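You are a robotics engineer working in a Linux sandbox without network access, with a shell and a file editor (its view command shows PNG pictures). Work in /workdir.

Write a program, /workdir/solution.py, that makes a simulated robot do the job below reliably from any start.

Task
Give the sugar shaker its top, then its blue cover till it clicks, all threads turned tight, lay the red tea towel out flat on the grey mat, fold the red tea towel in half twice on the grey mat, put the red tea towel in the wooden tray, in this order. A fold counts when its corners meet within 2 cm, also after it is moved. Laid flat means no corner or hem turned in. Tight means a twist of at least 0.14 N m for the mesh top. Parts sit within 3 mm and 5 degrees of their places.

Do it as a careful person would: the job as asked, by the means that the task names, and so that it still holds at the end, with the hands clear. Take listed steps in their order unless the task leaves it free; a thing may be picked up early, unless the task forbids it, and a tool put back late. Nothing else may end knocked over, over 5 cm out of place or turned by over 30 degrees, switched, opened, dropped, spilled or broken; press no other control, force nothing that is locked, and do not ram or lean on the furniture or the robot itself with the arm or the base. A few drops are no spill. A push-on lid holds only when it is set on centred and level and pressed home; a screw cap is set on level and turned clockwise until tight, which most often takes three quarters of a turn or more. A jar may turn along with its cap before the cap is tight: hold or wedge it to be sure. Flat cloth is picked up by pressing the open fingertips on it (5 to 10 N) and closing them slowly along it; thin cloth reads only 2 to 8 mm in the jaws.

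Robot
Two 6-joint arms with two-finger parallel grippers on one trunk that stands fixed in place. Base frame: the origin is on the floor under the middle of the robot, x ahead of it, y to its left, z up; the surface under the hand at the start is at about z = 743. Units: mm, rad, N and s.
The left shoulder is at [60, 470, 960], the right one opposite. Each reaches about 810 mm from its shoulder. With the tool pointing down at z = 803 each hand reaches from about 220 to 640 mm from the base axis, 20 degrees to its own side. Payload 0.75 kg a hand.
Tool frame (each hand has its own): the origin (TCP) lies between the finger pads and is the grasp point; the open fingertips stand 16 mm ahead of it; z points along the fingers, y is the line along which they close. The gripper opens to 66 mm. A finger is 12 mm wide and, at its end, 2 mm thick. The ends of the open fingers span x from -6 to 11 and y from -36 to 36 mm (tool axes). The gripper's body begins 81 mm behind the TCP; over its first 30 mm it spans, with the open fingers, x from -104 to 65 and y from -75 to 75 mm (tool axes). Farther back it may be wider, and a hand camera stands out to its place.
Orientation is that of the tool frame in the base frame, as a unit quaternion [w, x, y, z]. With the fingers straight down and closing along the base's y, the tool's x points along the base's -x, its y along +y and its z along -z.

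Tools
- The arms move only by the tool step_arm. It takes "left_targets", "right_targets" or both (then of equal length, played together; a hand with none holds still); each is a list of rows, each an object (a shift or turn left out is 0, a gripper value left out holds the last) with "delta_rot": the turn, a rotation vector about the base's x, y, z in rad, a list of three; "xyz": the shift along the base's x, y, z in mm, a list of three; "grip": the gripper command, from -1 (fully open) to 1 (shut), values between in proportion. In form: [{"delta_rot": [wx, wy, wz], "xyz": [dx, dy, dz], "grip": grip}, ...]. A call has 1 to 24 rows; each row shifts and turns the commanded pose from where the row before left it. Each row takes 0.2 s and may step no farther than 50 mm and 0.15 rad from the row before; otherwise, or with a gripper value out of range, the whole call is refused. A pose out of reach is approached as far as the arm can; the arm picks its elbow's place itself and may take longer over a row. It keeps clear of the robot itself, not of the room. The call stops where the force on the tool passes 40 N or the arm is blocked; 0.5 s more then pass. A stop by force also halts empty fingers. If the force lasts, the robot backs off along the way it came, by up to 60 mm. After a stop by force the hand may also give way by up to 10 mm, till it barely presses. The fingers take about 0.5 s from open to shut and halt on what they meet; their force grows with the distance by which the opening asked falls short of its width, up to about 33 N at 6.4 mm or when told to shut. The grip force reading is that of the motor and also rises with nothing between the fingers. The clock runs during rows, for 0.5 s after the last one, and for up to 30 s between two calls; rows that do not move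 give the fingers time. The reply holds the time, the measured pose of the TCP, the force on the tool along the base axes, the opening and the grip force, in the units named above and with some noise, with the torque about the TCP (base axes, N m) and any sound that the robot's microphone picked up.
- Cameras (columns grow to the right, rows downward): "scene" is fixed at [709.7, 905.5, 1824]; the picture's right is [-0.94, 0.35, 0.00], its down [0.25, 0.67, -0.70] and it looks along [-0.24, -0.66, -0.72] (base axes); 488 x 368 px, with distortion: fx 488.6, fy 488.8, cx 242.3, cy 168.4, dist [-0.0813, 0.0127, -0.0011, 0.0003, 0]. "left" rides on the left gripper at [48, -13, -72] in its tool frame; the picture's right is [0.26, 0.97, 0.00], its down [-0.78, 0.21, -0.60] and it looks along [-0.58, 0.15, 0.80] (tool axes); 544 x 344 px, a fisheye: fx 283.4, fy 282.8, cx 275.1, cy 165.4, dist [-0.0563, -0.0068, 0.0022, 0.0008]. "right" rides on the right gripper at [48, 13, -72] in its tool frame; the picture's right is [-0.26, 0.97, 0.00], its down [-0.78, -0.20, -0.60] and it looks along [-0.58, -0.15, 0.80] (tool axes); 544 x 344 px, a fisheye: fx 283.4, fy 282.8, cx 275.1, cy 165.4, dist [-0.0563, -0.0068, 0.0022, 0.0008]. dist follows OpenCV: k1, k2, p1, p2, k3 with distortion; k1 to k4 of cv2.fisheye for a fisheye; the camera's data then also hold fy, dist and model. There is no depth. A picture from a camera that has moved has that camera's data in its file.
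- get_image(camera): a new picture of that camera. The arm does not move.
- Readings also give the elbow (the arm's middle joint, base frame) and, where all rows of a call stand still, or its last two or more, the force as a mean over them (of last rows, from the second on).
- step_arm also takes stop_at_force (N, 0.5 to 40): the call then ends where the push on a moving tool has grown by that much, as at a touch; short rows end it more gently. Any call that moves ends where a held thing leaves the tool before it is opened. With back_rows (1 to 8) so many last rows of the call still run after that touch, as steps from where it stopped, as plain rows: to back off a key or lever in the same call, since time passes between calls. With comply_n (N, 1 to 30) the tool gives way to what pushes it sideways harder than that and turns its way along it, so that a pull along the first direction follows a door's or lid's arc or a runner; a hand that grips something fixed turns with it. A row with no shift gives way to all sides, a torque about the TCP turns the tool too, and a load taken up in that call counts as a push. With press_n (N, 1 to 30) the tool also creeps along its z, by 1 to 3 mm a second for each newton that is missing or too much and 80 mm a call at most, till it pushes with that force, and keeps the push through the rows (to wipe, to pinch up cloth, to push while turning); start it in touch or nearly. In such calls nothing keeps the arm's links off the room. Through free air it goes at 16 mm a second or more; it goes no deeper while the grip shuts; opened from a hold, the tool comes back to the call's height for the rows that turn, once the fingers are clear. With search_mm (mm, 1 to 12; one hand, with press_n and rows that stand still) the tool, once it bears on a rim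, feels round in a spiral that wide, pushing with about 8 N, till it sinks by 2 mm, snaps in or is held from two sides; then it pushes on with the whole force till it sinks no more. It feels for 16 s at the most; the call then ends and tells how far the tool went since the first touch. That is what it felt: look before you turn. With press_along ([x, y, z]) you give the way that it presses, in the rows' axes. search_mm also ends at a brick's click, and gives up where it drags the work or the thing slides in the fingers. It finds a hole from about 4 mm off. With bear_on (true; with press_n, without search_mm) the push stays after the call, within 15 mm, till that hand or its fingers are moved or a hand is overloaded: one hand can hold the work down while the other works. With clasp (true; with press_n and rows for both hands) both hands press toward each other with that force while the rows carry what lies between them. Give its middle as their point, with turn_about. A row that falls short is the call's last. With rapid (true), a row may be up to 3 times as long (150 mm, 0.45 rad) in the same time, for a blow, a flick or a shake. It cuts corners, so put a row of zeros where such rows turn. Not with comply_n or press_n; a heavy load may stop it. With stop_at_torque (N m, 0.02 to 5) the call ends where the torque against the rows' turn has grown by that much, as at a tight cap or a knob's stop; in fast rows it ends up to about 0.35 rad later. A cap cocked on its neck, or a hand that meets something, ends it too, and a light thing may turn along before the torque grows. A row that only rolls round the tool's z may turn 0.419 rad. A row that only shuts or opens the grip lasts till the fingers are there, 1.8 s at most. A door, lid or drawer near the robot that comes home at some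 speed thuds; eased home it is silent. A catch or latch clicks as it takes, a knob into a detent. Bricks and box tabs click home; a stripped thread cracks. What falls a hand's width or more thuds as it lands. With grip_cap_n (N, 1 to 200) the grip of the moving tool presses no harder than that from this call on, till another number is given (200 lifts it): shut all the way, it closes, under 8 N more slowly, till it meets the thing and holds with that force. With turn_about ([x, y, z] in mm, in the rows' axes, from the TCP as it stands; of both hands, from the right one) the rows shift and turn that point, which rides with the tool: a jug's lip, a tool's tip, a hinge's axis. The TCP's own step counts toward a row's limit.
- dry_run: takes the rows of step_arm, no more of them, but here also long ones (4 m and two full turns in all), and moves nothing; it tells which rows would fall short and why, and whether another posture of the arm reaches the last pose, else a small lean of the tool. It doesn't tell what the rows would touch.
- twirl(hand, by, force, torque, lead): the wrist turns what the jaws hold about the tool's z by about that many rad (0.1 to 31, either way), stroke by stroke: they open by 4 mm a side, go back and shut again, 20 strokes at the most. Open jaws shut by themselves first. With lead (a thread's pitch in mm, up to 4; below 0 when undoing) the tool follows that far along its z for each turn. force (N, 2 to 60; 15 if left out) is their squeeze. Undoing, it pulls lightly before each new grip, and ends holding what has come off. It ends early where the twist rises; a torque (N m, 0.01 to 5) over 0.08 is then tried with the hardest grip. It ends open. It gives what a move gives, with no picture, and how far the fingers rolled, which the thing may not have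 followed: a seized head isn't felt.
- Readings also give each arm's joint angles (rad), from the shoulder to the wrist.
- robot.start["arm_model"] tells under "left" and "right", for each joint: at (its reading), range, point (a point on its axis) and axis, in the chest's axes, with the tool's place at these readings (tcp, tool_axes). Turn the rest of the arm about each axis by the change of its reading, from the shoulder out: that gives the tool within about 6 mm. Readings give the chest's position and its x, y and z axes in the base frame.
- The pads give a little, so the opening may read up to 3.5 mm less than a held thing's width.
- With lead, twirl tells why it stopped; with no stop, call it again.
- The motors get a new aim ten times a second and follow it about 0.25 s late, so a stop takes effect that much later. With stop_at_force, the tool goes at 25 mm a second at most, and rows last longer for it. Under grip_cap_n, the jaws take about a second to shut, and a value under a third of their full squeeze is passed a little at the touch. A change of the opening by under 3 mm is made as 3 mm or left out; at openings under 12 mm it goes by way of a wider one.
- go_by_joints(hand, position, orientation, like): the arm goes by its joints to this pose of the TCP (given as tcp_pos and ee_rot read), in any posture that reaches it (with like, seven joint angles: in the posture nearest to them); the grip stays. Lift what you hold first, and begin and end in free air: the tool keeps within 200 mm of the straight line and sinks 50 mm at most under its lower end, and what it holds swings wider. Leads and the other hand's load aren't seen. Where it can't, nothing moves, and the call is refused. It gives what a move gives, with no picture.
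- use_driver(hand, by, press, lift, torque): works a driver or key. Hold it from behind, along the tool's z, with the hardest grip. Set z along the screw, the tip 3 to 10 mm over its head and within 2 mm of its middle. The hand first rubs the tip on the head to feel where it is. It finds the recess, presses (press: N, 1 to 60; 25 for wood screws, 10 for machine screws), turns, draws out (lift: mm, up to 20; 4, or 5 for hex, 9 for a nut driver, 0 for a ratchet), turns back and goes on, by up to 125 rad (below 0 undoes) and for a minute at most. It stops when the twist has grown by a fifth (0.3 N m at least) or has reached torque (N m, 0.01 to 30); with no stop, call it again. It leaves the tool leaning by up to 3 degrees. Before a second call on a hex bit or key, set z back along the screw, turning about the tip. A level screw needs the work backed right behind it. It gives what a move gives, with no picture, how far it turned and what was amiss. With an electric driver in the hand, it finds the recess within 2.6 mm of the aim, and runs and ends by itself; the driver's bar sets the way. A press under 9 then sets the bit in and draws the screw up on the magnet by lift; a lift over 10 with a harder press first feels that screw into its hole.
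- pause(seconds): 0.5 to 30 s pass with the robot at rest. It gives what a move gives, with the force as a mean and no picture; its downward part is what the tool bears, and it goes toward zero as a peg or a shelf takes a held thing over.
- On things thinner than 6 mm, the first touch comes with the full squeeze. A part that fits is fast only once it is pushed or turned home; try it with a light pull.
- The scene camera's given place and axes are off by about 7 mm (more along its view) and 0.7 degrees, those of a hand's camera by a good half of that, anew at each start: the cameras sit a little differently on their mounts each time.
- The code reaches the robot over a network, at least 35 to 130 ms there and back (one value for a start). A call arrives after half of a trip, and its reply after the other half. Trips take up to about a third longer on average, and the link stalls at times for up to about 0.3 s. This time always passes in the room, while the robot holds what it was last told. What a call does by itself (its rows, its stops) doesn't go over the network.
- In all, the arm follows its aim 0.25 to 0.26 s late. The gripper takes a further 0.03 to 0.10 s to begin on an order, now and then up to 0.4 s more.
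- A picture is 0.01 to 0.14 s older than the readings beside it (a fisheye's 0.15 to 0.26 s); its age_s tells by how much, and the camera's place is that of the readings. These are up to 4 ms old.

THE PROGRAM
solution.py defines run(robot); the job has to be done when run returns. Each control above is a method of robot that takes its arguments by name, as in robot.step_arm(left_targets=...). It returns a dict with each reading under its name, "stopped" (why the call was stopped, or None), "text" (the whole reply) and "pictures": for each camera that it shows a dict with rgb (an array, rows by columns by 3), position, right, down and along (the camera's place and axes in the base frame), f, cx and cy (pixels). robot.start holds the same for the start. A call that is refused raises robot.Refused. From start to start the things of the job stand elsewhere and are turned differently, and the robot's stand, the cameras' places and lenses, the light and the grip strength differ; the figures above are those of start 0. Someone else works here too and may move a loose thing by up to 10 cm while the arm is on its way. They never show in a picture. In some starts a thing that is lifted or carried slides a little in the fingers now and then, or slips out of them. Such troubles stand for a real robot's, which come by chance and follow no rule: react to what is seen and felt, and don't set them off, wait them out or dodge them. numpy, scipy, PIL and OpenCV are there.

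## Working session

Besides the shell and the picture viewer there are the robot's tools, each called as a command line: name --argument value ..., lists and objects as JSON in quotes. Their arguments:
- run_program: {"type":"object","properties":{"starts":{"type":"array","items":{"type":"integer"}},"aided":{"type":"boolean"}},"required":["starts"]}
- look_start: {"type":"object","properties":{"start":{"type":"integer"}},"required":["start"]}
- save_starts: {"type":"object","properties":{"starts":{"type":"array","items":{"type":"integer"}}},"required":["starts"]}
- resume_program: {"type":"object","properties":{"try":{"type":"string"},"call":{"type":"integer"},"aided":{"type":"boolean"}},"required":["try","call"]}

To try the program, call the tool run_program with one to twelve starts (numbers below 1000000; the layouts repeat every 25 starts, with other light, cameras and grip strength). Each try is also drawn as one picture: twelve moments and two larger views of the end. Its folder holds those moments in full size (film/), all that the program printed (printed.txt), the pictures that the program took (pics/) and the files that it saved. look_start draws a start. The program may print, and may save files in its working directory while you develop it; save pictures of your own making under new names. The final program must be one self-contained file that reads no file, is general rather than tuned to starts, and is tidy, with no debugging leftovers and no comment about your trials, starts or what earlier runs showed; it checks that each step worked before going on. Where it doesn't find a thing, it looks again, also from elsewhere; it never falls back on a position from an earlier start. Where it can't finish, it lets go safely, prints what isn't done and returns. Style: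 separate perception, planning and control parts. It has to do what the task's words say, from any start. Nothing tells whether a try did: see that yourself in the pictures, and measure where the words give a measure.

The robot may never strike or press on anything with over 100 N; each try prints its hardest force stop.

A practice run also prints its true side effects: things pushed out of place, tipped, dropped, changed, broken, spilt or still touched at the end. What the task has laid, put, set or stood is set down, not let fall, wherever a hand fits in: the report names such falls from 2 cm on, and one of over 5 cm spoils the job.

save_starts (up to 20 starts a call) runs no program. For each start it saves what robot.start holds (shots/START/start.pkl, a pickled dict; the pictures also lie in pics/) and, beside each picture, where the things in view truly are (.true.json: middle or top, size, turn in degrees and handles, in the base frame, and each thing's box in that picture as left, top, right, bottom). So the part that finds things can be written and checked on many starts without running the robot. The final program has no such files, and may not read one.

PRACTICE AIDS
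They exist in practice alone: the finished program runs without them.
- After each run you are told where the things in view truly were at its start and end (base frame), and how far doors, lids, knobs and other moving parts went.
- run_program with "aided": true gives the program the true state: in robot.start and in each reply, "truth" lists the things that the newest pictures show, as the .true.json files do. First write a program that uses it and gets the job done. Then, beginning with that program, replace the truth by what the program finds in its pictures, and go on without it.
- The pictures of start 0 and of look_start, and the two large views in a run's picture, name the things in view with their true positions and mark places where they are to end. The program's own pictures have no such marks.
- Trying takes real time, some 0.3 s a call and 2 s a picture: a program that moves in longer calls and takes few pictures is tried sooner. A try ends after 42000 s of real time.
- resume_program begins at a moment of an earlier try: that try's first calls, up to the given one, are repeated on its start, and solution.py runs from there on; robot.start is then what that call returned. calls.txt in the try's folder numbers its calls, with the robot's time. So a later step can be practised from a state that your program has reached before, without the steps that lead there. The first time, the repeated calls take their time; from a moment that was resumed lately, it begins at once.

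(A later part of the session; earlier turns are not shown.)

View /workdir/view/a.png

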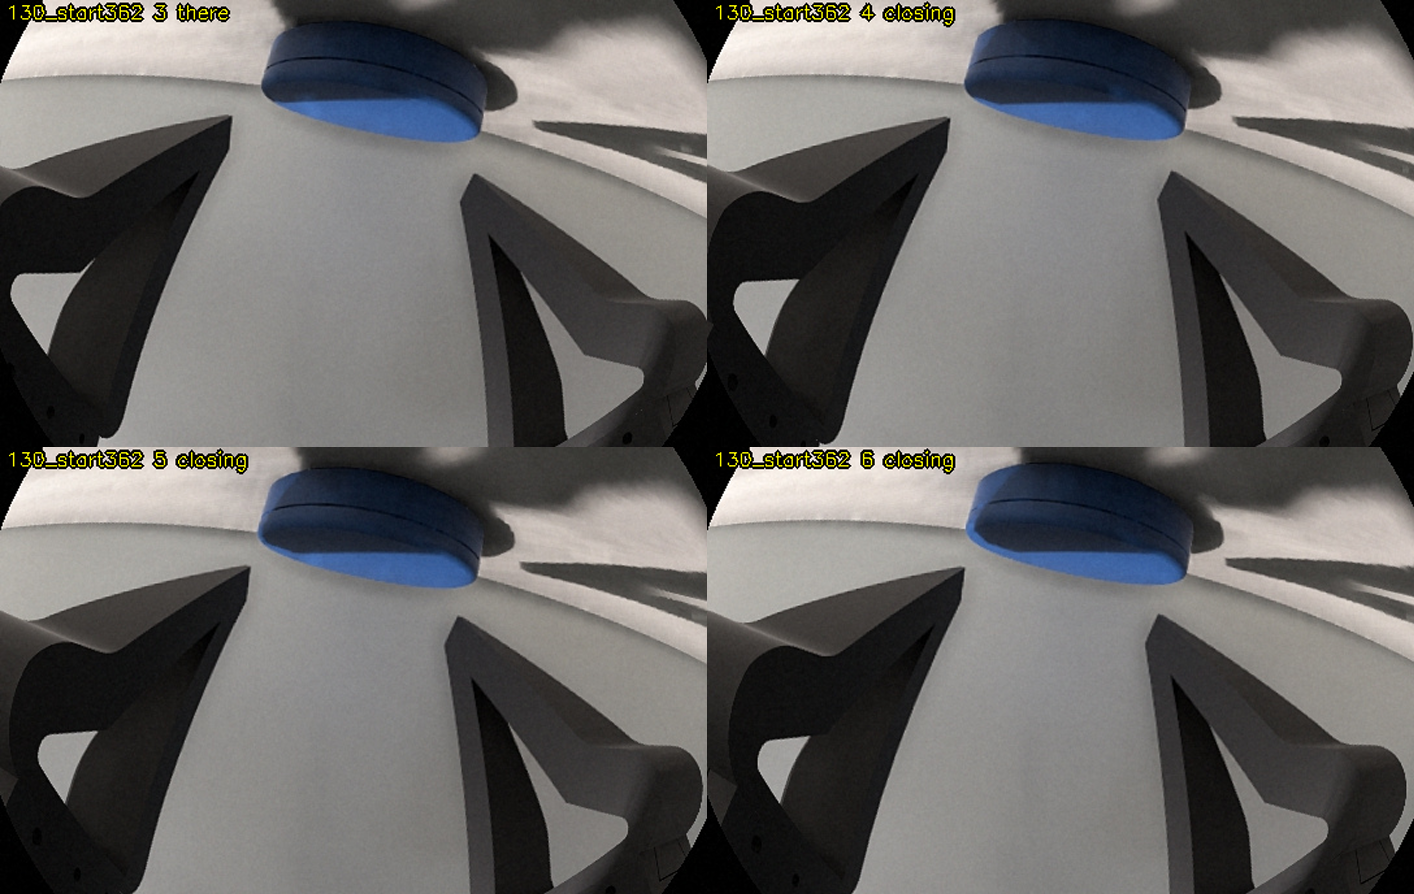

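```bash
cd /workdir; cp -r src dev/src_v17; wc -l src/*.py; cat src/00_head.py src/90_run.py
```

```text
   162 src/00_head.py
   272 src/10_camera.py
   230 src/20_cloth_vision.py
   184 src/30_part_vision.py
   251 src/50_control.py
   108 src/60_setup.py
   472 src/65_shaker.py
    96 src/68_cloth.py
   399 src/70_spread.py
   212 src/74_fold.py
    21 src/90_run.py
  2407 total
"""Assemble the sugar shaker, then spread, fold and put away the red tea towel."""
import collections
import contextlib
import copy
import itertools
import re

import cv2
import numpy as np
from scipy.optimize import least_squares
from scipy.spatial.transform import Rotation

HANDS = ("left", "right")
SIDE = {"left": 1.0, "right": -1.0}
LEFT, UP = np.eye(3)[1:]

# Sizes of the things and heights of the surfaces, in mm.
TABLE_Z = 740.0
MAT_Z = 743.0
MAT_SIZE = np.array([350.0, 480.0])
TABLE_AREA = (220.0, 860.0, -720.0, 700.0)
TOWEL_SIZE = np.array([280.0, 410.0])
PLAID_PERIOD = 39.0
TRAY_SIZE = np.array([280.0, 220.0])
TRAY_FLOOR_Z = 745.0
TRAY_RIM_Z = 765.0

# The hand, in the tool's frame: the point between the fingertips, one finger from its inner face outward,
# and balls (centre and radius) that enclose the whole.
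TIP = np.array([3.0, 0.0, 15.0])
FINGER_HULL = np.array([[-3, -1, 15], [10, -1, 15], [10, 3, 15], [-3, 3, 15], [-10, -1, -60], [22, -1, -55],
                        [24, 14, -25], [28, 26, -45], [30, 29, -70], [-10, -1, -80]], float)
HAND_BALLS = np.array([[0, 25, -5, 28], [0, -25, -5, 28], [0, 35, -45, 38], [0, -35, -45, 38], [0, 45, -95, 48],
                       [0, -45, -95, 48], [-75, 0, -105, 52], [50, 0, -85, 42], [0, 0, -150, 60]], float)


class Failure(Exception):
    """A step could not be finished."""


# ======================================================================================
# Geometry
# ======================================================================================

def turn(vector):
    return cv2.Rodrigues(np.asarray(vector, float))[0]


def turn_vector(matrix):
    return Rotation.from_matrix(matrix).as_rotvec()


def unit(vector):
    vector = np.asarray(vector, float)
    return vector / np.maximum(np.linalg.norm(vector, axis=-1, keepdims=True), 1e-9)


def length(vector):
    return np.linalg.norm(vector, axis=-1)


def heading(vector):
    return float(np.arctan2(vector[1], vector[0]))


def level_direction(angle):
    return np.array([np.cos(angle), np.sin(angle), 0.0])


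def wrap(angle):
    return (angle + np.pi) % (2 * np.pi) - np.pi


def at_height(point, z):
    return np.array([point[0], point[1], z], float)


def frame(position, axes=np.eye(3)):
    pose = np.eye(4)
    pose[:3, :3] = axes
    pose[:3, 3] = position
    return pose


def inverse(pose):
    return frame(-pose[:3, :3].T @ pose[:3, 3], pose[:3, :3].T)


def carry(pose, points):
    return np.asarray(points, float) @ pose[:3, :3].T + pose[:3, 3]


def shifted(pose, shift):
    return frame(pose[:3, 3] + shift, pose[:3, :3])


def blend(start, end, share):
    axes = turn(share * turn_vector(end[:3, :3] @ start[:3, :3].T)) @ start[:3, :3]
    return frame(start[:3, 3] + share * (end[:3, 3] - start[:3, 3]), axes)


def pose_gap(start, end):
    """Distance and angle between two poses."""
    return length(end[:3, 3] - start[:3, 3]), length(turn_vector(end[:3, :3] @ start[:3, :3].T))


def tool_pose(position, azimuth, lean=0.0, roll=0.0):
    """The fingers point down, lean toward the azimuth and close across it."""
    axes = turn(azimuth * UP) @ turn([0, -lean, 0]) @ np.diag([-1.0, 1.0, -1.0]) @ turn(roll * UP)
    return frame(position, axes)


def tip_pose(tip, axes):
    """The pose with these axes that puts the fingertips at a point."""
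    return frame(np.asarray(tip, float) - axes[:3, :3] @ TIP, axes[:3, :3])


def other(hand):
    return HANDS[1 - HANDS.index(hand)]


class Chain:
    """Kinematics of one arm."""

    JOINTS = [0, 1, 3, 4, 5, 6]
    STRAIGHTEST_ELBOW = 0.45

    def __init__(self, model, chest):
        self.home = np.array(model["at"])[self.JOINTS]
        self.points = np.array(model["point"])[self.JOINTS] + chest
        self.axes = unit(np.array(model["axis"])[self.JOINTS])
        self.limits = np.array(model["range"])[self.JOINTS].T
        self.limits[0, 2] = self.STRAIGHTEST_ELBOW
        tool_axes = Rotation.from_matrix(np.array(model["tool_axes"]).T).as_matrix()
        self.tool = frame(np.array(model["tcp"]) + chest, tool_axes)
        self.shoulder = self.points[1]

    def links(self, joints):
        """The tool's pose and, for each joint, its axis and a point on it."""
        pose, axes, points = np.eye(4), [], []
        for axis, point, angle in zip(self.axes, self.points, joints - self.home):
            axes.append(pose[:3, :3] @ axis)
            points.append(carry(pose, point))
            rotation = turn(axis * angle)
            pose = pose @ frame(point - rotation @ point, rotation)
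        return pose @ self.tool, np.array(axes), np.array(points)

    def pose(self, joints):
        return self.links(joints)[0]

    def solve(self, goal, joints):
        """Joint angles near the given ones that reach the goal, and the miss in mm."""
        for _ in range(40):
            pose, axes, points = self.links(joints)
            error = np.r_[goal[:3, 3] - pose[:3, 3], 200 * turn_vector(goal[:3, :3] @ pose[:3, :3].T)]
            if length(error) < 0.05:
                break
            jacobian = np.hstack([np.cross(axes, pose[:3, 3] - points), 200 * axes])
            step = np.linalg.solve(jacobian @ jacobian.T + 25 * np.eye(6), jacobian @ error)
            joints = np.clip(joints + step * min(1.0, 0.4 / np.abs(step).max()), *self.limits)
        return joints, length(error)



# ======================================================================================
# The job
# ======================================================================================

def run(robot):
    rig = Rig(robot)
    steps = [("get ready", lambda: persist(rig, lambda count: calibrate(rig), 2)),
             ("give the sugar shaker its top and its cover", lambda: assemble_shaker(rig)),
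             ("lay out and fold the red tea towel and put it in the tray",
              lambda: persist(rig, lambda count: fold_and_store(rig), 16, put_towel_down))]
    try:
        while steps:
            steps[0][1]()
            del steps[0]
        retire(rig, HANDS)
    except Failure as failure:
        print("Stopped:", failure)
    for name, _ in steps:
        print("Not done:", name)
```

```bash
cd /workdir; cat src/74_fold.py
```

```text
# ======================================================================================
# Planning: folding the towel and putting it away
# ======================================================================================

PACKET_SIZE = np.array([136.0, 203.0])
HEM_INSET = 13.0
CREASE_DEPTH = 22.0
SWING_LEAN = 0.5
FAINTEST_CREASE = 0.26

# What a packet may show at the most: the distance between its free corners and the height of a lump near them.
Limits = collections.namedtuple("Limits", "gap lump")
ON_MAT, IN_TRAY = Limits(15.5, 4.5), Limits(12.5, 6.0)

# The first fold, as legs of places ahead of the towel's middle, heights, and tilts of the left and the right hand; the hems
# come down at a flat angle, so that they trail.
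DRAPE = (((10, 165, 0, 0), (135, 155, 0.45, 0.3)),
         ((122, 129, 0.4, 0.25), (60, 110, 0.15, 0), (5, 82, 0, 0), (-35, 50, 0.2, 0), (-80, 18, 0.4, 0)))
DRAPE_END = (-100, 8, 0.4, 0)

# The second fold, as legs of angles round the crease's middle (degrees), heights, and reaches beyond its half length.
SWING = (((-90, 60, -3), (-88, 135, -3), (-60, 140, -3), (-25, 130, -3)),
         ((10, 105, -3), (45, 72, 2), (65, 55, 6), (77, 45, 9), (88.5, 32, 12)))
SWING_END = (88.6, 10, 14)

# The way of the packet's folded corner in the tray's frame, as legs of places and courses (degrees); the packet trails
# behind it and so turns along the tray.
SLED = (((-65, 150, 70, -98), (-68, -30, 70, -92)),
        ((-52, -97, 70, -80), (0, -113, 62, -62), (37, -93, 48, -46), (56, -68, 25, -38)))
SLED_END = (66, -56, 8, -34)


def tilted(azimuth, tilt, lean=0.0):
    """A tool's axes that close across the azimuth, lean toward it and are tilted to its left."""
    return turn(tilt * level_direction(azimuth)) @ tool_pose(np.zeros(3), azimuth, lean)[:3, :3]


def gripping(arm, tip, azimuth, tilt=0.0, least_lean=0.0):
    """The tilted pose with the fingertips at a point that leans no more than the reach asks."""
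    for lean in np.arange(least_lean, 1.2, 0.05):
        pose = tip_pose(tip, tilted(azimuth, tilt, lean))
        if arm.reaches(pose) and arm.reaches(shifted(pose, 20 * UP)):
            return pose
    raise Failure("the towel lies out of reach")


def release_crease(rig, hand, outward):
    arm = rig.arms[hand]
    rig.hold_still([hand], [grip_for(arm.opening + 12)])
    rig.move({hand: arm.leaned(arm.tip + 70 * UP + 25 * outward, arm.pose)}, speed=80.0)


def fold_lengthwise(rig, corners):
    """Lifts the flat towel by the middles of its short hems and lays it down doubled; the hands keep hold."""
    place, poses = towel_place(rig), {}
    leans = {"left": 0.0, "right": SWING_LEAN}
    for hand, arm in rig.arms.items():
        far, near = corners[1, hand].tip, corners[-1, hand].tip
        azimuth = heading(far - near) - np.pi / 2
        middle = at_height((far + near) / 2, MAT_Z + 2) + SIDE[hand] * HEM_INSET * level_direction(azimuth)
        poses[hand] = gripping(arm, middle, azimuth, 0.0, leans[hand])
    rig.move({"right": [shifted(tool_pose(poses["right"][:3, 3], azimuth), 120 * UP) for azimuth in (0.0, -np.pi / 2)]})
    if not pinch(rig, poses, 46.0):
        raise Failure("the fingers closed without the towel")
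    span = length(rig.arms["left"].tip - rig.arms["right"].tip)
    shift = np.clip(rig.calibration.mat[1] - 50, -135.0, -20.0) - place[1, 3]

    def station(x, height, *tilts):
        return {hand: gripping(rig.arms[hand], carry(place, [x, shift + SIDE[hand] * span / 2, height]),
                               heading(-place[:3, 1]), tilt, leans[hand]) for hand, tilt in zip(HANDS, tilts)}

    hanging_up, laying = ([station(*point) for point in leg] for leg in DRAPE)
    carry_cloth(rig, through(lifted(rig, HANDS, 58.0), *hanging_up), HANDS, speed=120.0, rest=3)
    carry_cloth(rig, through(*laying), HANDS, speed=100.0)
    rig.settle(station(*DRAPE_END), speed=80.0, tolerance=3.0)


def pin_end(rig, pivot, radius):
    """Holds the strip's left end down by its hem, near its free corners; gives the strip's half length at them."""
    arm, (across, along) = rig.arms["left"], pivot[:3, :2].T
    expected = carry(pivot, [PACKET_SIZE[0] + 10, radius + HEM_INSET, 0.0])
    cameras = look_down(rig, {arm.hand: expected - 30 * across}, 190.0)
    corner = ClothMap(cameras).corner(expected, -across - along)
    miss = (corner.tip - expected[:2]) @ pivot[:2, :2]
    if not -4.5 < miss[0] < 6 or abs(miss[1]) > 20 or crease_across(cameras[0], corner) > FAINTEST_CREASE:
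        raise Failure("the first fold did not come out square")
    pose = gripping(arm, at_height(corner.tip, MAT_Z + 6) - 28 * across - 12 * along, heading(-along) - 0.4, 0.0, 0.7)
    rig.move({arm.hand: shifted(pose, 50 * UP)}, grip=SHUT)
    rig.settle({arm.hand: shifted(pose, 12 * UP)}, tolerance=2.0, speed=100.0)
    rig.move({arm.hand: pose}, speed=50.0)
    rig.hold_still([arm.hand], [None] * 3, press_n=4.0, press_along=DOWN, bear_on=True)
    return radius + miss[1] - 2


def fold_across(rig):
    """Swings the right end of the crease round the crease's middle onto its left end; gives the packet's frame."""
    arm = rig.arms["right"]
    start, goal = (at_height(rig.arms[hand].tip, MAT_Z) for hand in ("right", "left"))
    pivot = frame((start + goal) / 2, turn((heading(goal - start) - np.pi / 2) * UP))
    pivot = shifted(pivot, -CREASE_DEPTH * pivot[:3, 0])
    radius = length(goal - start) / 2
    release_crease(rig, "left", -pivot[:3, 0])
    radii = [radius, pin_end(rig, pivot, radius)]

    def station(angle, height, beyond):
        azimuth = heading(pivot[:3, 0]) + np.radians(angle)
        side, reach = np.clip(-(angle + 40) / 45, -1, 1), np.interp(angle, (0, 75), radii) + beyond
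        tip = (pivot[:3, 3] + np.sqrt(reach ** 2 - height ** 2) * level_direction(azimuth)
               + side * CREASE_DEPTH * level_direction(azimuth + np.pi / 2) + height * UP)
        return {arm.hand: gripping(arm, tip, azimuth, -0.4 * np.clip(angle / 60, 0, 1), SWING_LEAN)}

    for leg in SWING:
        carry_cloth(rig, through(*[station(*point) for point in leg]), [arm.hand], speed=110.0)
    pin = rig.arms["left"].pose
    rig.move({"left": [shifted(pin, up * UP + left * LEFT) for up, left in ((5, 0), (15, 15), (50, 70))]}, speed=100.0)
    rig.settle(station(*SWING_END), tolerance=2.0, speed=50.0)
    release_crease(rig, arm.hand, -pivot[:3, 0])
    retire(rig, ["left"])
    return pivot @ frame([*PACKET_SIZE / 2, 0.0])


def inspect_packet(rig, place, phase, limits):
    """The twice folded towel's corners, from the folded one to the stack of the free ones at the frame's far left."""
    whole = survey(rig, place, {"right": (0, 60)}, {"right": (0, -60)})
    corners = sorted(whole.corners().values(), key=lambda corner: corner.tip @ place[:2, :2] @ PACKET_SIZE)
    tips, stack = np.array([corner.tip for corner in corners]), corners[-1]
    spans = sorted(length(one - two) for one, two in itertools.combinations(tips, 2))
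    if whole.share > 0.31 or np.abs(spans - np.repeat([*PACKET_SIZE, length(PACKET_SIZE)], 2)).max() > 35:
        raise Failure("the folded towel does not lie square")
    z = place[2, 3] + 7
    cloth = ClothMap(look_down(rig, {nearest_hand(rig, stack.tip): stack.tip + 28 * stack.inward}, 170.0, 0.0, 0.1), z)
    free = stacked_tips(cloth, cloth.corner(stack.tip, stack.inward), z + 2, phase)
    if length(free[:, None] - free).max() > limits.gap:
        raise Failure("the folded towel's corners do not meet")
    if lump_height(whole.cameras + cloth.cameras, tips, place[2, 3]) > limits.lump:
        raise Failure("the folded towel bulges as over a corner that is turned in")
    retire(rig, ["left"])
    return tips


def find_tray(rig, hint=None):
    """The tray's frame, from close by."""
    hand = "right"
    tray = spot_tray([rig.look("scene")], 5.0) if hint is None else hint
    targets = [] if tray is None else [tray[:3, 3]]
    for target in targets + [np.array([x, -450.0, TABLE_Z]) for x in (420.0, 600.0)]:
        for _ in range(3):
            tray = spot_tray(look_twice(rig, hand, target, 330.0), 3.0)
            if tray is None:
                break
            if length((tray[:3, 3] - target)[:2]) < 45:
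                return tray
            target = tray[:3, 3]
    raise Failure("the wooden tray was not found")


def shovel_corner(rig, arm, tip, inward):
    """Pushes one finger under a folded corner and clamps all its layers on that finger."""
    hand, shares = arm.hand, np.linspace(0, 1, 11)
    openings, poses = 44.0 - 40.0 * shares, []
    for share, opening in zip(shares, openings):
        pose = gripping(arm, at_height(tip, MAT_Z + 1) + (37 * share - 5) * inward, heading(inward) - np.pi / 2, 0.2 + 0.3 * share ** 2)
        poses.append(shifted(pose, opening / 2 * pose[:3, 1]))
    rig.move({hand: shifted(poses[0], 50 * UP)}, grip=grip_for(openings[0]))
    rig.settle({hand: shifted(poses[0], 14 * UP)}, tolerance=2.0, speed=120.0)
    rig.move({hand: poses[0]}, speed=60.0)
    rig.hold_still([hand], [None] * 3, press_n=6.0, press_along=DOWN)
    rows = [{"xyz": (after - before)[:3, 3].tolist(), "delta_rot": turn_vector(after[:3, :3] @ before[:3, :3].T).tolist(),
             "grip": grip_for(opening)} for before, after, opening in zip(poses, poses[1:], openings[1:])]
    press_through(rig, {hand: rows + [{"xyz": [0.0, 0.0, 0.0], "grip": SHUT}] * 2}, 6.0)
    rig.hold_still([hand], [None, None])


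def put_in_tray(rig, tips):
    """Takes the packet by its folded corner and draws it over the tray's rim; gives the tray's frame."""
    arm, tray = rig.arms["right"], find_tray(rig)
    shovel_corner(rig, arm, tips[0], level_direction(heading(tips[-1] - tips[0])))
    if not holds_cloth(arm):
        raise Failure("the fingers did not get the corner of the folded towel")

    def station(x, y, height, course):
        return {arm.hand: arm.leaned(carry(tray, [x, y, height]), tilted(heading(tray[:3, 0]) + np.radians(course + 90), 0.5))}

    carry_cloth(rig, {arm.hand: shifted(arm.pose, 40 * UP - 20 * LEFT)}, [arm.hand], speed=110.0)
    for leg in SLED:
        carry_cloth(rig, through(*[station(*point) for point in leg]), [arm.hand], speed=110.0)
    rig.settle(station(*SLED_END), tolerance=3.0, speed=50.0)
    outward = tray[:3, :3] @ level_direction(np.radians(SLED_END[3]))
    rig.move({arm.hand: shifted(arm.pose, 8 * UP + 4 * outward)}, speed=15.0, grip=grip_for(36.0), rest=1)
    rig.move({arm.hand: [arm.leaned(arm.tip + shift, arm.pose) for shift in (8 * UP + 12 * outward, 80 * UP + 25 * outward)]},
             speed=80.0)
    return tray


def check_tray(rig, tray, phase):
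    """Looks whether the packet lies square and within the tray's rim."""
    tray = find_tray(rig, tray)
    tips = inspect_packet(rig, tray @ frame(np.zeros(3), turn(np.pi / 2 * UP)), phase, IN_TRAY)
    tips = (tips - tray[:2, 3]) @ tray[:2, :2]
    if np.any(np.abs(tips) > TRAY_SIZE / 2 + 18) or length(tips.mean(0)) > 58:
        raise Failure("the folded towel does not lie within the tray")


def fold_and_store(rig):
    cloth = spread_towel(rig)
    corners = cloth.corners()
    phase = plaid_phase(cloth, corners[-1, "right"], MAT_Z + 2)[0]
    fold_lengthwise(rig, corners)
    tips = inspect_packet(rig, fold_across(rig), phase, ON_MAT)
    check_tray(rig, put_in_tray(rig, tips), phase)
```

```bash
cd /workdir; cat src/65_shaker.py
```

```text
# ======================================================================================
# Planning: finding and moving the shaker's parts
# ======================================================================================

def carrying_height(part):
    """Low, yet so high that a part that slips falls clear of the fingers and is not dragged over."""
    return max(30.0, part.grip_depth + 15) * UP


def foot_at(rig, part, point):
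    """The place of the part's foot when it stands at this point of the table or the mat."""
    local = carry(inverse(mat_frame(rig.calibration.mat)), at_height(point, 0))
    return at_height(point, part.level + (MAT_Z if np.all(np.abs(local[:2]) < MAT_SIZE / 2 + 10) else TABLE_Z))


def work_place(rig):
    """A place on the mat that both hands reach from straight above."""
    return np.array([rig.calibration.mat[0] - MAT_SIZE[0] / 2 + 55, 0.0, MAT_Z])


def staging_place(rig, hand):
    mat = rig.calibration.mat
    return np.array([work_place(rig)[0] + 50, np.clip(SIDE[hand] * 150, mat[1] - 195, mat[1] + 195), MAT_Z])


def relay_place(rig):
    return work_place(rig) + [115.0, 0.0, 0.0]


def upright(arm, point):
    return tool_pose(np.zeros(3), arm.bearing(point))


def search_targets(rig, parts, hints):
    """Where to look for a part: the hints, what the scene camera suggests, then the rest of the table."""
    yield from hints
    retire(rig, HANDS)
    scene = rig.look("scene")
    for pair in zip(*(spot_part([scene], part, TABLE_AREA)[:2] for part in (TOP if parts[0] is CAN else parts[0], parts[0]))):
        yield from pair
    for x, y in itertools.product((660.0, 420.0), (-300.0, 300.0, -100.0, 100.0, -500.0, 500.0)):
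        yield np.array([x, y, TABLE_Z])


def find_part(rig, parts, hints):
    """Looks for one of the parts; gives which it is and the place of its foot."""
    searched = []
    for target in search_targets(rig, parts, hints):
        if any(length((target - done)[:2]) < 90 for done in searched):
            continue
        for _ in range(2):
            hand = nearest_hand(rig, target)
            if rig.arms[hand].distance(target) > 830:
                break
            searched.append(target)
            retire(rig, [other(hand)])
            rise(rig, [hand], 890.0)
            cameras = [look_down(rig, {hand: target}, 270.0, swing)[0] for swing in (-0.25, 0.25)]
            match = match_parts(cameras, parts, target, work_place(rig) if TOP in parts else None)
            if match is None:
                break
            part, target, sure = match
            if sure:
                return part, foot_at(rig, part, target)
    raise Failure(f"the {parts[0].name} was not found")


def measure_part(cameras, part, foot, spread=(4, 4, 1.5)):
    pose, score = fit_part(cameras, part, foot, spread)
    if score < GOOD_FIT:
        raise Failure(f"the {part.name} is not where it was")
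    return pose


def grasp_pose(part, foot, axes):
    """The fingers on both sides of a part, their ends its grip depth below its top."""
    axes = axes[:3, :3]
    pad, lowest = axes @ [min(5.0, 0.5 + 15 * abs(axes[2, 0])), 0.0, 9.0], (axes @ [10.0, 0.0, 15.5])[2]
    return frame(at_height(foot - pad, foot[2] + part.height - part.grip_depth - lowest), axes)


def holds_part(arm):
    return 50.0 < arm.opening < 58.0


def seat_in_hand(rig, hand, part, seat):
    """The place of a held part's foot in the tool's frame, measured anew, and its tilt."""
    if not holds_part(rig.arms[hand]):
        raise Failure(f"the {part.name} slipped out of the fingers")
    camera, tool = rig.look(hand, hide_arms=False), rig.arms[hand].pose
    pose = measure_part([camera], part, carry(tool, seat), (4, 4, 5, 0.04, 0.04))
    return carry(inverse(tool), pose[:3, 3]), np.arccos(pose[2, 2])


def close_on_part(rig, hand, part, foot, axes):
    """Centres the open fingers on the part between them and shuts them; gives its foot in the tool's frame."""
    arm = rig.arms[hand]
    foot = at_height(measure_part([rig.look(hand)], part, foot)[:3, 3], foot[2])
    if pose_gap(arm.pose, grasp_pose(part, foot, axes))[0] > 2.0:
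        rig.settle({hand: grasp_pose(part, foot, axes)}, tolerance=2.0, speed=50.0)
    seat = carry(inverse(arm.pose), foot) * [1, 0, 1]
    rig.hold_still([hand], [SHUT, None])
    if not holds_part(arm):
        raise Failure(f"the fingers missed the {part.name}")
    return seat


def grip_part(rig, hand, part, foot, axes, roll=0.0):
    """Takes hold of a part after close looks; gives its foot in the tool's frame, and its shape as it lay."""
    back = -axes[:3, 2]
    clear = part.grip_depth / back[2]
    rig.move({hand: shifted(grasp_pose(part, foot, axes), (clear + 70) * back)}, grip=OPEN, speed=240.0)
    if roll:
        rig.roll(hand, roll)
        axes = axes[:3, :3] @ turn(roll * UP)
    rig.move({hand: shifted(grasp_pose(part, foot, axes), (clear + 14) * back)}, speed=120.0, rest=3)
    camera = rig.look(hand)
    if part in (TOP, COVER) and lies_overturned(camera, part, foot):
        part = OVERTURNED[part.name]
    foot = at_height(measure_part([camera], part, foot)[:3, 3], foot[2])
    pose = grasp_pose(part, foot, axes)
    if rig.settle({hand: shifted(pose, (clear + 8) * back)}, speed=60.0) < 7:
        rig.move({hand: pose}, speed=60.0, rest=2)
    if pose_gap(rig.arms[hand].pose, pose)[0] > 7:
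        raise Failure(f"the fingers did not get round the {part.name}")
    return close_on_part(rig, hand, part, foot, axes), part


def holding(axes, seat, foot):
    """The pose with these axes that brings a held part's foot to a place."""
    return frame(foot - axes[:3, :3] @ seat, axes[:3, :3])


def carry_part(rig, hand, part, route, **options):
    rig.move({hand: route}, **options)
    if not holds_part(rig.arms[hand]):
        raise Failure(f"the {part.name} slipped out of the fingers")
    rig.arms[hand].confirm(route)


def release_part(rig, hand, part):
    arm = rig.arms[hand]
    rig.hold_still([hand], [OPEN])
    back = -arm.pose[:3, 2]
    rig.move({hand: shifted(arm.pose, (part.grip_depth / max(back[2], 0.4) + 20) * back)}, speed=100.0, rest=2)


def set_down(rig, hand, part, seat, foot):
    axes = rig.arms[hand].pose
    rig.move({hand: holding(axes, seat, foot + 8 * UP)}, speed=80.0, rest=1)
    rig.move({hand: holding(axes, seat, foot - 1.5 * UP)}, speed=40.0, rest=2)
    release_part(rig, hand, part)


def carrying_route(rig, arm, part, foot, goal):
    """Three places, round what lies beside the mat, and the tool's axes at them, with the least lean that reaches them all."""
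    near, far = sorted((foot, goal), key=lambda place: place[0])
    mat = rig.calibration.mat
    corner = np.array([min(far[0], mat[0] + 160), mat[1] + SIDE[arm.hand] * 205, max(near[2], far[2])])
    if (far[1] - corner[1]) * (near[1] - corner[1]) > 0:
        corner = (near + far) / 2
    for lean in np.arange(0.0, 1.0, 0.05):
        ends = [arm.bearing(near) + SIDE[arm.hand] * 0.7 * (lean > 0.5), arm.bearing(far)]
        route = [(place, tool_pose(np.zeros(3), azimuth, lean))
                 for place, azimuth in zip((near, corner, far), np.linspace(*ends, 3))]
        poses = [shifted(grasp_pose(part, *station), z * UP) for station in route for z in (0, 45)]
        if all(map(arm.reaches, poses)):
            break
    if max(arm.joints_for(pose)[1] for pose in poses) > 12:
        raise Failure(f"the {part.name} is out of reach")
    return route if near is foot else route[::-1]


def move_part(rig, part, foot, goal):
    """Carries a part low over the table, or over the can if that is in the way, and sets it down; both hands may take a turn."""
    if foot[1] * goal[1] < 0 and min(abs(foot[1]), abs(goal[1])) > 25:
        relay = foot_at(rig, part, relay_place(rig))
        move_part(rig, part, foot, relay)
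        foot = relay
    hand = nearest_hand(rig, max((foot, goal), key=lambda place: abs(place[1])))
    arm = rig.arms[hand]
    retire(rig, [other(hand)])
    rise(rig, [hand], 890.0)
    first, *route = carrying_route(rig, arm, part, foot, goal)
    passes_can = part in (TOP, COVER) and length(np.linspace(route[0][0], [foot, goal]) - work_place(rig)).min() < 75
    height = (COVER_ON_TOP.level + 25) * UP if passes_can else carrying_height(part)
    seat, part = grip_part(rig, hand, part, *first)
    carry_part(rig, hand, part, shifted(arm.pose, height), speed=100.0)
    carry_part(rig, hand, part, [holding(axes, seat, place + height) for place, axes in route], speed=150.0, rest=3)
    set_down(rig, hand, part, seat_in_hand(rig, hand, part, seat)[0], goal)


def turn_over(rig, hand, part, seat):
    """Passes a part that is held upside down to the other hand, which stands it on the mat."""
    giver, taker = rig.arms[hand], rig.arms[other(hand)]
    carry_part(rig, hand, part, shifted(giver.pose, 160 * UP), speed=150.0)
    carry_part(rig, hand, part, giver.sweep(facing(hand, relay_place(rig) + 180 * UP, np.pi / 2)), speed=150.0, rest=2)
    axes = tool_pose(np.zeros(3), SIDE[hand] * np.pi / 2, np.pi / 2, SIDE[hand] * np.pi / 2)
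    grip = holding(axes, seat, carry(giver.pose, seat - part.height * UP))
    far, near = (shifted(grip, -gap * axes[:3, 2]) for gap in (100.0, 45.0))
    rig.settle({taker.hand: taker.sweep(far) + [near]}, grip=OPEN)
    rig.move({taker.hand: grip}, speed=60.0, rest=1)
    rig.hold_still([taker.hand], [SHUT, None])
    keeper, idle = (taker, giver) if holds_part(taker) else (giver, taker)
    release_part(rig, idle.hand, part)
    rig.move({idle.hand: idle.sweep(rest_pose(idle.hand))})
    place = staging_place(rig, keeper.hand)
    carry_part(rig, keeper.hand, part, keeper.sweep(holding(upright(keeper, place), seat, place + 160 * UP)), speed=150.0)
    set_down(rig, keeper.hand, part, seat, place)


def put_back(rig):
    """Lowers what a hand still holds onto whatever is under it, lets go and lifts the hands."""
    for arm in sorted(rig.arms.values(), key=lambda arm: (holds_part(arm), -arm.pose[2, 2])):
        if holds_part(arm) and not holds_part(rig.arms[other(arm.hand)]):
            for _ in range(3):
                before = arm.position[2]
                rig.hold_still([arm.hand], [None] * 12, press_n=5.0, press_along=[0.0, 0.0, -1.0])
                if before - arm.position[2] < 4:
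                    break
            rig.move({arm.hand: arm.pose})
        if arm.opening < FULL_OPENING - 3:
            rig.hold_still([arm.hand], [OPEN])
        if arm.position[2] < 890:
            rig.move({arm.hand: shifted(arm.pose, -60 * arm.pose[:3, 2])}, speed=100.0)
    rise(rig, HANDS, 900.0)


def stand_up(rig, cover, angle):
    """Stands the fallen shaker on the mat, or lays it there if the hand cannot get behind it; gives the place."""
    middle = cover - 38 * level_direction(angle)
    arm = rig.arms[nearest_hand(rig, middle)]
    hand, goal = arm.hand, staging_place(rig, arm.hand)
    start = tool_pose(middle, angle, -0.45)
    route = [tool_pose(goal + 53 * UP, arm.bearing(goal) - SIDE[hand] * swing, lean)
             for swing, lean in ((0.0, 0.0), (0.95, 0.2), (0.95, np.pi / 2 - 0.45))]
    if not all(arm.reaches(shifted(start, shift)) for shift in (np.zeros(3), -75 * start[:3, 2])):
        azimuth = min(angle, angle + np.pi, key=lambda azimuth: abs(wrap(azimuth - arm.bearing(middle))))
        start = arm.leaned(middle - 8 * UP, tool_pose(middle, azimuth))
        route = [tip_pose(goal + 20 * UP, turn((arm.bearing(goal) + 0.6 - azimuth) * UP) @ start[:3, :3])]
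    retire(rig, [other(hand)])
    rig.move({hand: [arm.leaned(middle + 110 * UP, axes) for axes in (upright(arm, middle), start)]}, grip=OPEN)
    rig.settle({hand: shifted(start, -55 * start[:3, 2])}, speed=100.0)
    rig.move({hand: start}, speed=60.0, rest=1)
    rig.hold_still([hand], [SHUT, None])
    for poses in (shifted(arm.pose, 45 * UP), [shifted(pose, 30 * UP) for pose in route], shifted(route[-1], 5 * UP)):
        carry_part(rig, hand, CAN, poses, speed=100.0)
    put_back(rig)
    return goal


def rescue_shaker(rig):
    """Lets go, and stands the covered shaker up again if it has fallen over near a hand."""
    put_back(rig)
    for target in [arm.position for arm in rig.arms.values() if abs(arm.position[1]) < 560]:
        for _ in range(5):
            cameras = look_twice(rig, nearest_hand(rig, target), target, 270.0)
            fallen = None if match_parts(cameras, [COVER_ON_TOP], target) else spot_fallen_shaker(cameras)
            if fallen is None:
                break
            target = stand_up(rig, *fallen)


def persist(rig, step, tries, recover=put_back):
    """Runs a step, which is told how many tries have failed, until it works; a picture that defies measuring fails it too."""
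    for count in range(tries):
        try:
            return step(count)
        except (Failure, ValueError, cv2.error) as failure:
            print("Setback:", failure)
            with contextlib.suppress(Failure):
                recover(rig)
            if count == tries - 1:
                raise Failure(failure) from failure


def fetch_part(rig, parts, goal, hints=()):
    """Finds one of the parts and stands it at the goal; gives which it is, its foot and where it was found."""
    found, hints = [], list(hints)

    def step(count):
        if count:
            hints[:0] = [arm.position for arm in rig.arms.values() if abs(arm.position[1]) < 560] + found[-1:]
        part, foot = find_part(rig, parts, hints)
        found.append(foot)
        if length((foot - goal)[:2]) > 12:
            move_part(rig, part, foot, foot_at(rig, part, goal))
            foot = foot_at(rig, part, goal)
        return part, foot, found[0]

    return persist(rig, step, 5, rescue_shaker if COVER_ON_TOP in parts else put_back)


# ======================================================================================
# Planning: assembling the shaker
# ======================================================================================

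WOUND_BACK = -2.75
TIGHT_TORQUE = 0.3
SCREWING_LIFT = 48.0
DRIFT_PER_NEWTON = 0.38


def swung(arm, point):
    """The tool's axes after the whole arm has swung to a point, which leaves the wrist's roll as it is."""
    return turn((arm.bearing(point) - arm.bearing(arm.position)) * UP) @ arm.pose[:3, :3]


def return_part(rig, hand, part, seat, foot):
    """Takes a part that is held over the shaker back to where it stood."""
    arm = rig.arms[hand]
    if holds_part(arm):
        high = MAT_Z + COVER_ON_TOP.level + 40
        places = at_height(carry(arm.pose, seat), high), at_height(foot, high), foot + carrying_height(part)
        rig.move({hand: [holding(swung(arm, place), seat, place) for place in places]}, speed=150.0)


def set_on(rig, hand, part, foot, base, base_foot, roll=0.0):
    """Takes a part from straight above and sets it centred on the base part; gives its foot in the tool's frame."""
    arm = rig.arms[hand]
    seat, shape = grip_part(rig, hand, part, foot, upright(arm, foot), roll)
    if shape is not part:
        turn_over(rig, hand, part, seat)
        raise Failure(f"the {part.name} lay upside down")
    axes, mouth = swung(arm, base_foot), base_foot + base.height * UP
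    sideways = axes[:3, 1] * np.sign(axes[:3, 1] @ (foot - mouth))
    try:
        carry_part(rig, hand, part, holding(axes, seat, at_height(foot, mouth[2] + 30)), speed=150.0)
        cameras = []
        for side in (1, -1):
            carry_part(rig, hand, part, holding(axes, seat, mouth + 35 * UP + 68 * side * sideways - 8 * axes[:3, 0]),
                       speed=150.0, rest=3)
            cameras.append(rig.look(hand))
            cameras[-1].mask(carry(arm.pose, seat) + [32 * level_direction(angle) + z * UP for angle in np.arange(0, 6.2, 0.4)
                                                      for z in (-3, part.height + 3)])
        mouth = measure_part(cameras, base, base_foot, (8, 8, 1.5))[:3, 3] + base.height * UP
        carry_part(rig, hand, part, holding(axes, seat, mouth + 25 * UP), speed=120.0, rest=3)
        seat, tilt = seat_in_hand(rig, hand, part, seat)
        if tilt > 0.14 or length(seat[:2]) > 5:
            raise Failure(f"the {part.name} slid in the fingers")
    except Failure:
        return_part(rig, hand, part, seat, foot)
        raise
    rig.settle({hand: holding(axes, seat, mouth + 8 * UP)}, tolerance=1.0, speed=60.0)
    rig.move({hand: holding(axes, seat, mouth - 4 * UP)}, speed=30.0)
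    return seat


def steady_can(rig, helper, axis):
    """Takes the lifted can from the side; gives the poses by which the hand can leave again."""
    grip = frame(at_height(axis, MAT_Z + SCREWING_LIFT + 36), facing(helper, np.zeros(3), 1.5)[:3, :3])
    grip = shifted(grip, -4 * grip[:3, 2])
    ready = shifted(grip, -85 * grip[:3, 2])
    away = shifted(ready, [0, SIDE[helper] * 60, 110])
    rig.move({helper: [away, ready]}, grip=OPEN, speed=240.0)
    rig.settle({helper: shifted(grip, -50 * grip[:3, 2])}, tolerance=2.0, speed=100.0)
    rig.move({helper: grip}, speed=80.0)
    rig.hold_still([helper], [SHUT, None])
    return [ready, away]


def screwing_stroke(rig, hand, seat):
    """Takes a new hold of the top and turns it; gives its foot in the tool's frame and whether it is tight."""
    arm = rig.arms[hand]
    foot, place = carry(arm.pose, seat), arm.position
    rig.hold_still([hand], [OPEN])
    rig.roll(hand, WOUND_BACK - arm.joints[5])
    rig.move({hand: frame(place, arm.pose[:3, :3])}, speed=50.0, rest=2)
    foot = measure_part([rig.look(hand, hide_arms=False)], TOP, foot, (3, 3, 5, 0.04, 0.04))[:3, 3]
    rig.settle({hand: grasp_pose(TOP, foot, upright(arm, foot)[:3, :3] @ turn(WOUND_BACK * UP))}, tolerance=2.0, speed=50.0)
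    seat = carry(inverse(arm.pose), foot) * [1, 0, 1]
    rig.hold_still([hand], [SHUT, None])
    if not holds_part(arm):
        raise Failure("the fingers missed the mesh top")
    rig.roll(hand, -2 * WOUND_BACK, 0.15, stop_at_torque=TIGHT_TORQUE / 2)
    for _ in range(40):
        if arm.moment[2] > TIGHT_TORQUE or arm.joints[5] > -WOUND_BACK - 0.1:
            break
        rig.roll(hand, 0.03)
    return seat, arm.moment[2] > TIGHT_TORQUE


def screw_on_top(rig, base, foot, hints):
    """Starts the top on the standing can, lifts both, and turns it tight while the other hand holds the can."""
    hand, helper = "right", "left"
    arm, staging = rig.arms[hand], staging_place(rig, hand)
    if base is CAN:
        seat = set_on(rig, hand, TOP, fetch_part(rig, [TOP], staging, hints)[1], CAN, foot, WOUND_BACK)
    else:
        retire(rig, [helper])
        seat = grip_part(rig, hand, TOP, foot, upright(arm, foot), WOUND_BACK)[0]
    rig.hold_still([hand], [None] * 3, press_n=6.0)
    rig.roll(hand, -2 * WOUND_BACK, 0.25, press_n=6.0)
    carry_part(rig, hand, TOP, shifted(arm.pose, SCREWING_LIFT * UP), speed=80.0, rest=2)
    way_out = steady_can(rig, helper, carry(arm.pose, seat))
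    caught, tight = holds_part(rig.arms[helper]), False
    for _ in range(3 * caught):
        seat, tight = screwing_stroke(rig, hand, seat)
        if tight:
            break
    rig.hold_still([helper], [OPEN])
    rig.move({helper: way_out})
    if not caught:
        return_part(rig, hand, TOP, seat, staging)
    if not tight:
        raise Failure("the mesh top did not screw tight")
    foot = foot_at(rig, TOP_ON_CAN, foot)
    set_down(rig, hand, TOP, seat_in_hand(rig, hand, TOP, seat)[0], foot)
    pose = measure_part([rig.look(hand)], TOP, foot, (4, 4, 5, 0.04, 0.04))
    if pose[2, 3] > foot[2] + 4.5:
        raise Failure("the mesh top does not sit down on the can")
    return foot_at(rig, TOP_ON_CAN, pose[:3, 3])


def press_till_click(rig, hand, foot):
    """Presses the cover's middle with two fingertips, harder and harder, till it is heard to click."""
    arm, face = rig.arms[hand], foot + COVER.height * UP
    axes, outward = upright(arm, face), level_direction(arm.bearing(face))
    rig.settle({hand: tip_pose(face + 12 * UP, axes)}, grip=grip_for(30.0), speed=80.0)
    rig.move({hand: tip_pose(face - UP, axes)}, speed=40.0)
    for force in (10.0, 15.0, 20.0, 25.0, 30.0):
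        rows = [{"xyz": (-DRIFT_PER_NEWTON * 5.0 / 2 * outward).tolist()}] * 2 + [{"xyz": [0.0, 0.0, 0.0]}] * 3
        rig.send({hand: rows}, press_n=force)
        if rig.clicked:
            break
    rig.move({hand: arm.pose})
    rig.move({hand: shifted(arm.pose, 25 * UP)}, speed=80.0)
    rig.hold_still([hand], [OPEN])


def click_on_cover(rig, base, foot, hints):
    hand = "left"
    arm = rig.arms[hand]
    if base is TOP_ON_CAN:
        cover = fetch_part(rig, [COVER], staging_place(rig, hand), hints)[1]
        rig.clicked = False
        seat = set_on(rig, hand, COVER, cover, TOP, foot)
    else:
        retire(rig, [other(hand)])
        rig.clicked = False
        seat = grip_part(rig, hand, COVER_ON_TOP, foot, upright(arm, foot), 1.2)[0]
    rig.hold_still([hand], [None] * 4, press_n=8.0)
    foot = foot_at(rig, COVER_ON_TOP, carry(arm.pose, seat))
    rig.move({hand: arm.pose})
    release_part(rig, hand, COVER)
    if not rig.clicked:
        foot = measure_part([rig.look(hand)], COVER, foot + UP, (4, 4, 5, 0.04, 0.04))[:3, 3]
        press_till_click(rig, hand, foot)
    if not rig.clicked:
        raise Failure("the blue cover did not click")
    return foot_at(rig, COVER_ON_TOP, foot)


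def assemble_shaker(rig):
    """Assembles the shaker on the mat and stands it where its can was found."""
    place = work_place(rig)
    _, can, home = fetch_part(rig, [CAN], place)

    def shaker(parts, foot, count):
        """Its uppermost part and that part's foot; after a setback it is looked for and brought back."""
        return fetch_part(rig, parts, place, [place])[:2] if count else (parts[0], foot)

    def staged(count):
        """Where a setback may have left a loose part."""
        return [staging_place(rig, hand) for hand in HANDS] if count else []

    try:
        top = persist(rig, lambda count: screw_on_top(rig, *shaker([CAN, TOP_ON_CAN], can, count), staged(count)[::-1] + [home]), 8)
        persist(rig, lambda count: click_on_cover(rig, *shaker([TOP_ON_CAN, COVER_ON_TOP], top, count), staged(count)), 8)
    finally:
        fetch_part(rig, [COVER_ON_TOP, TOP_ON_CAN, CAN], home, [place])
```

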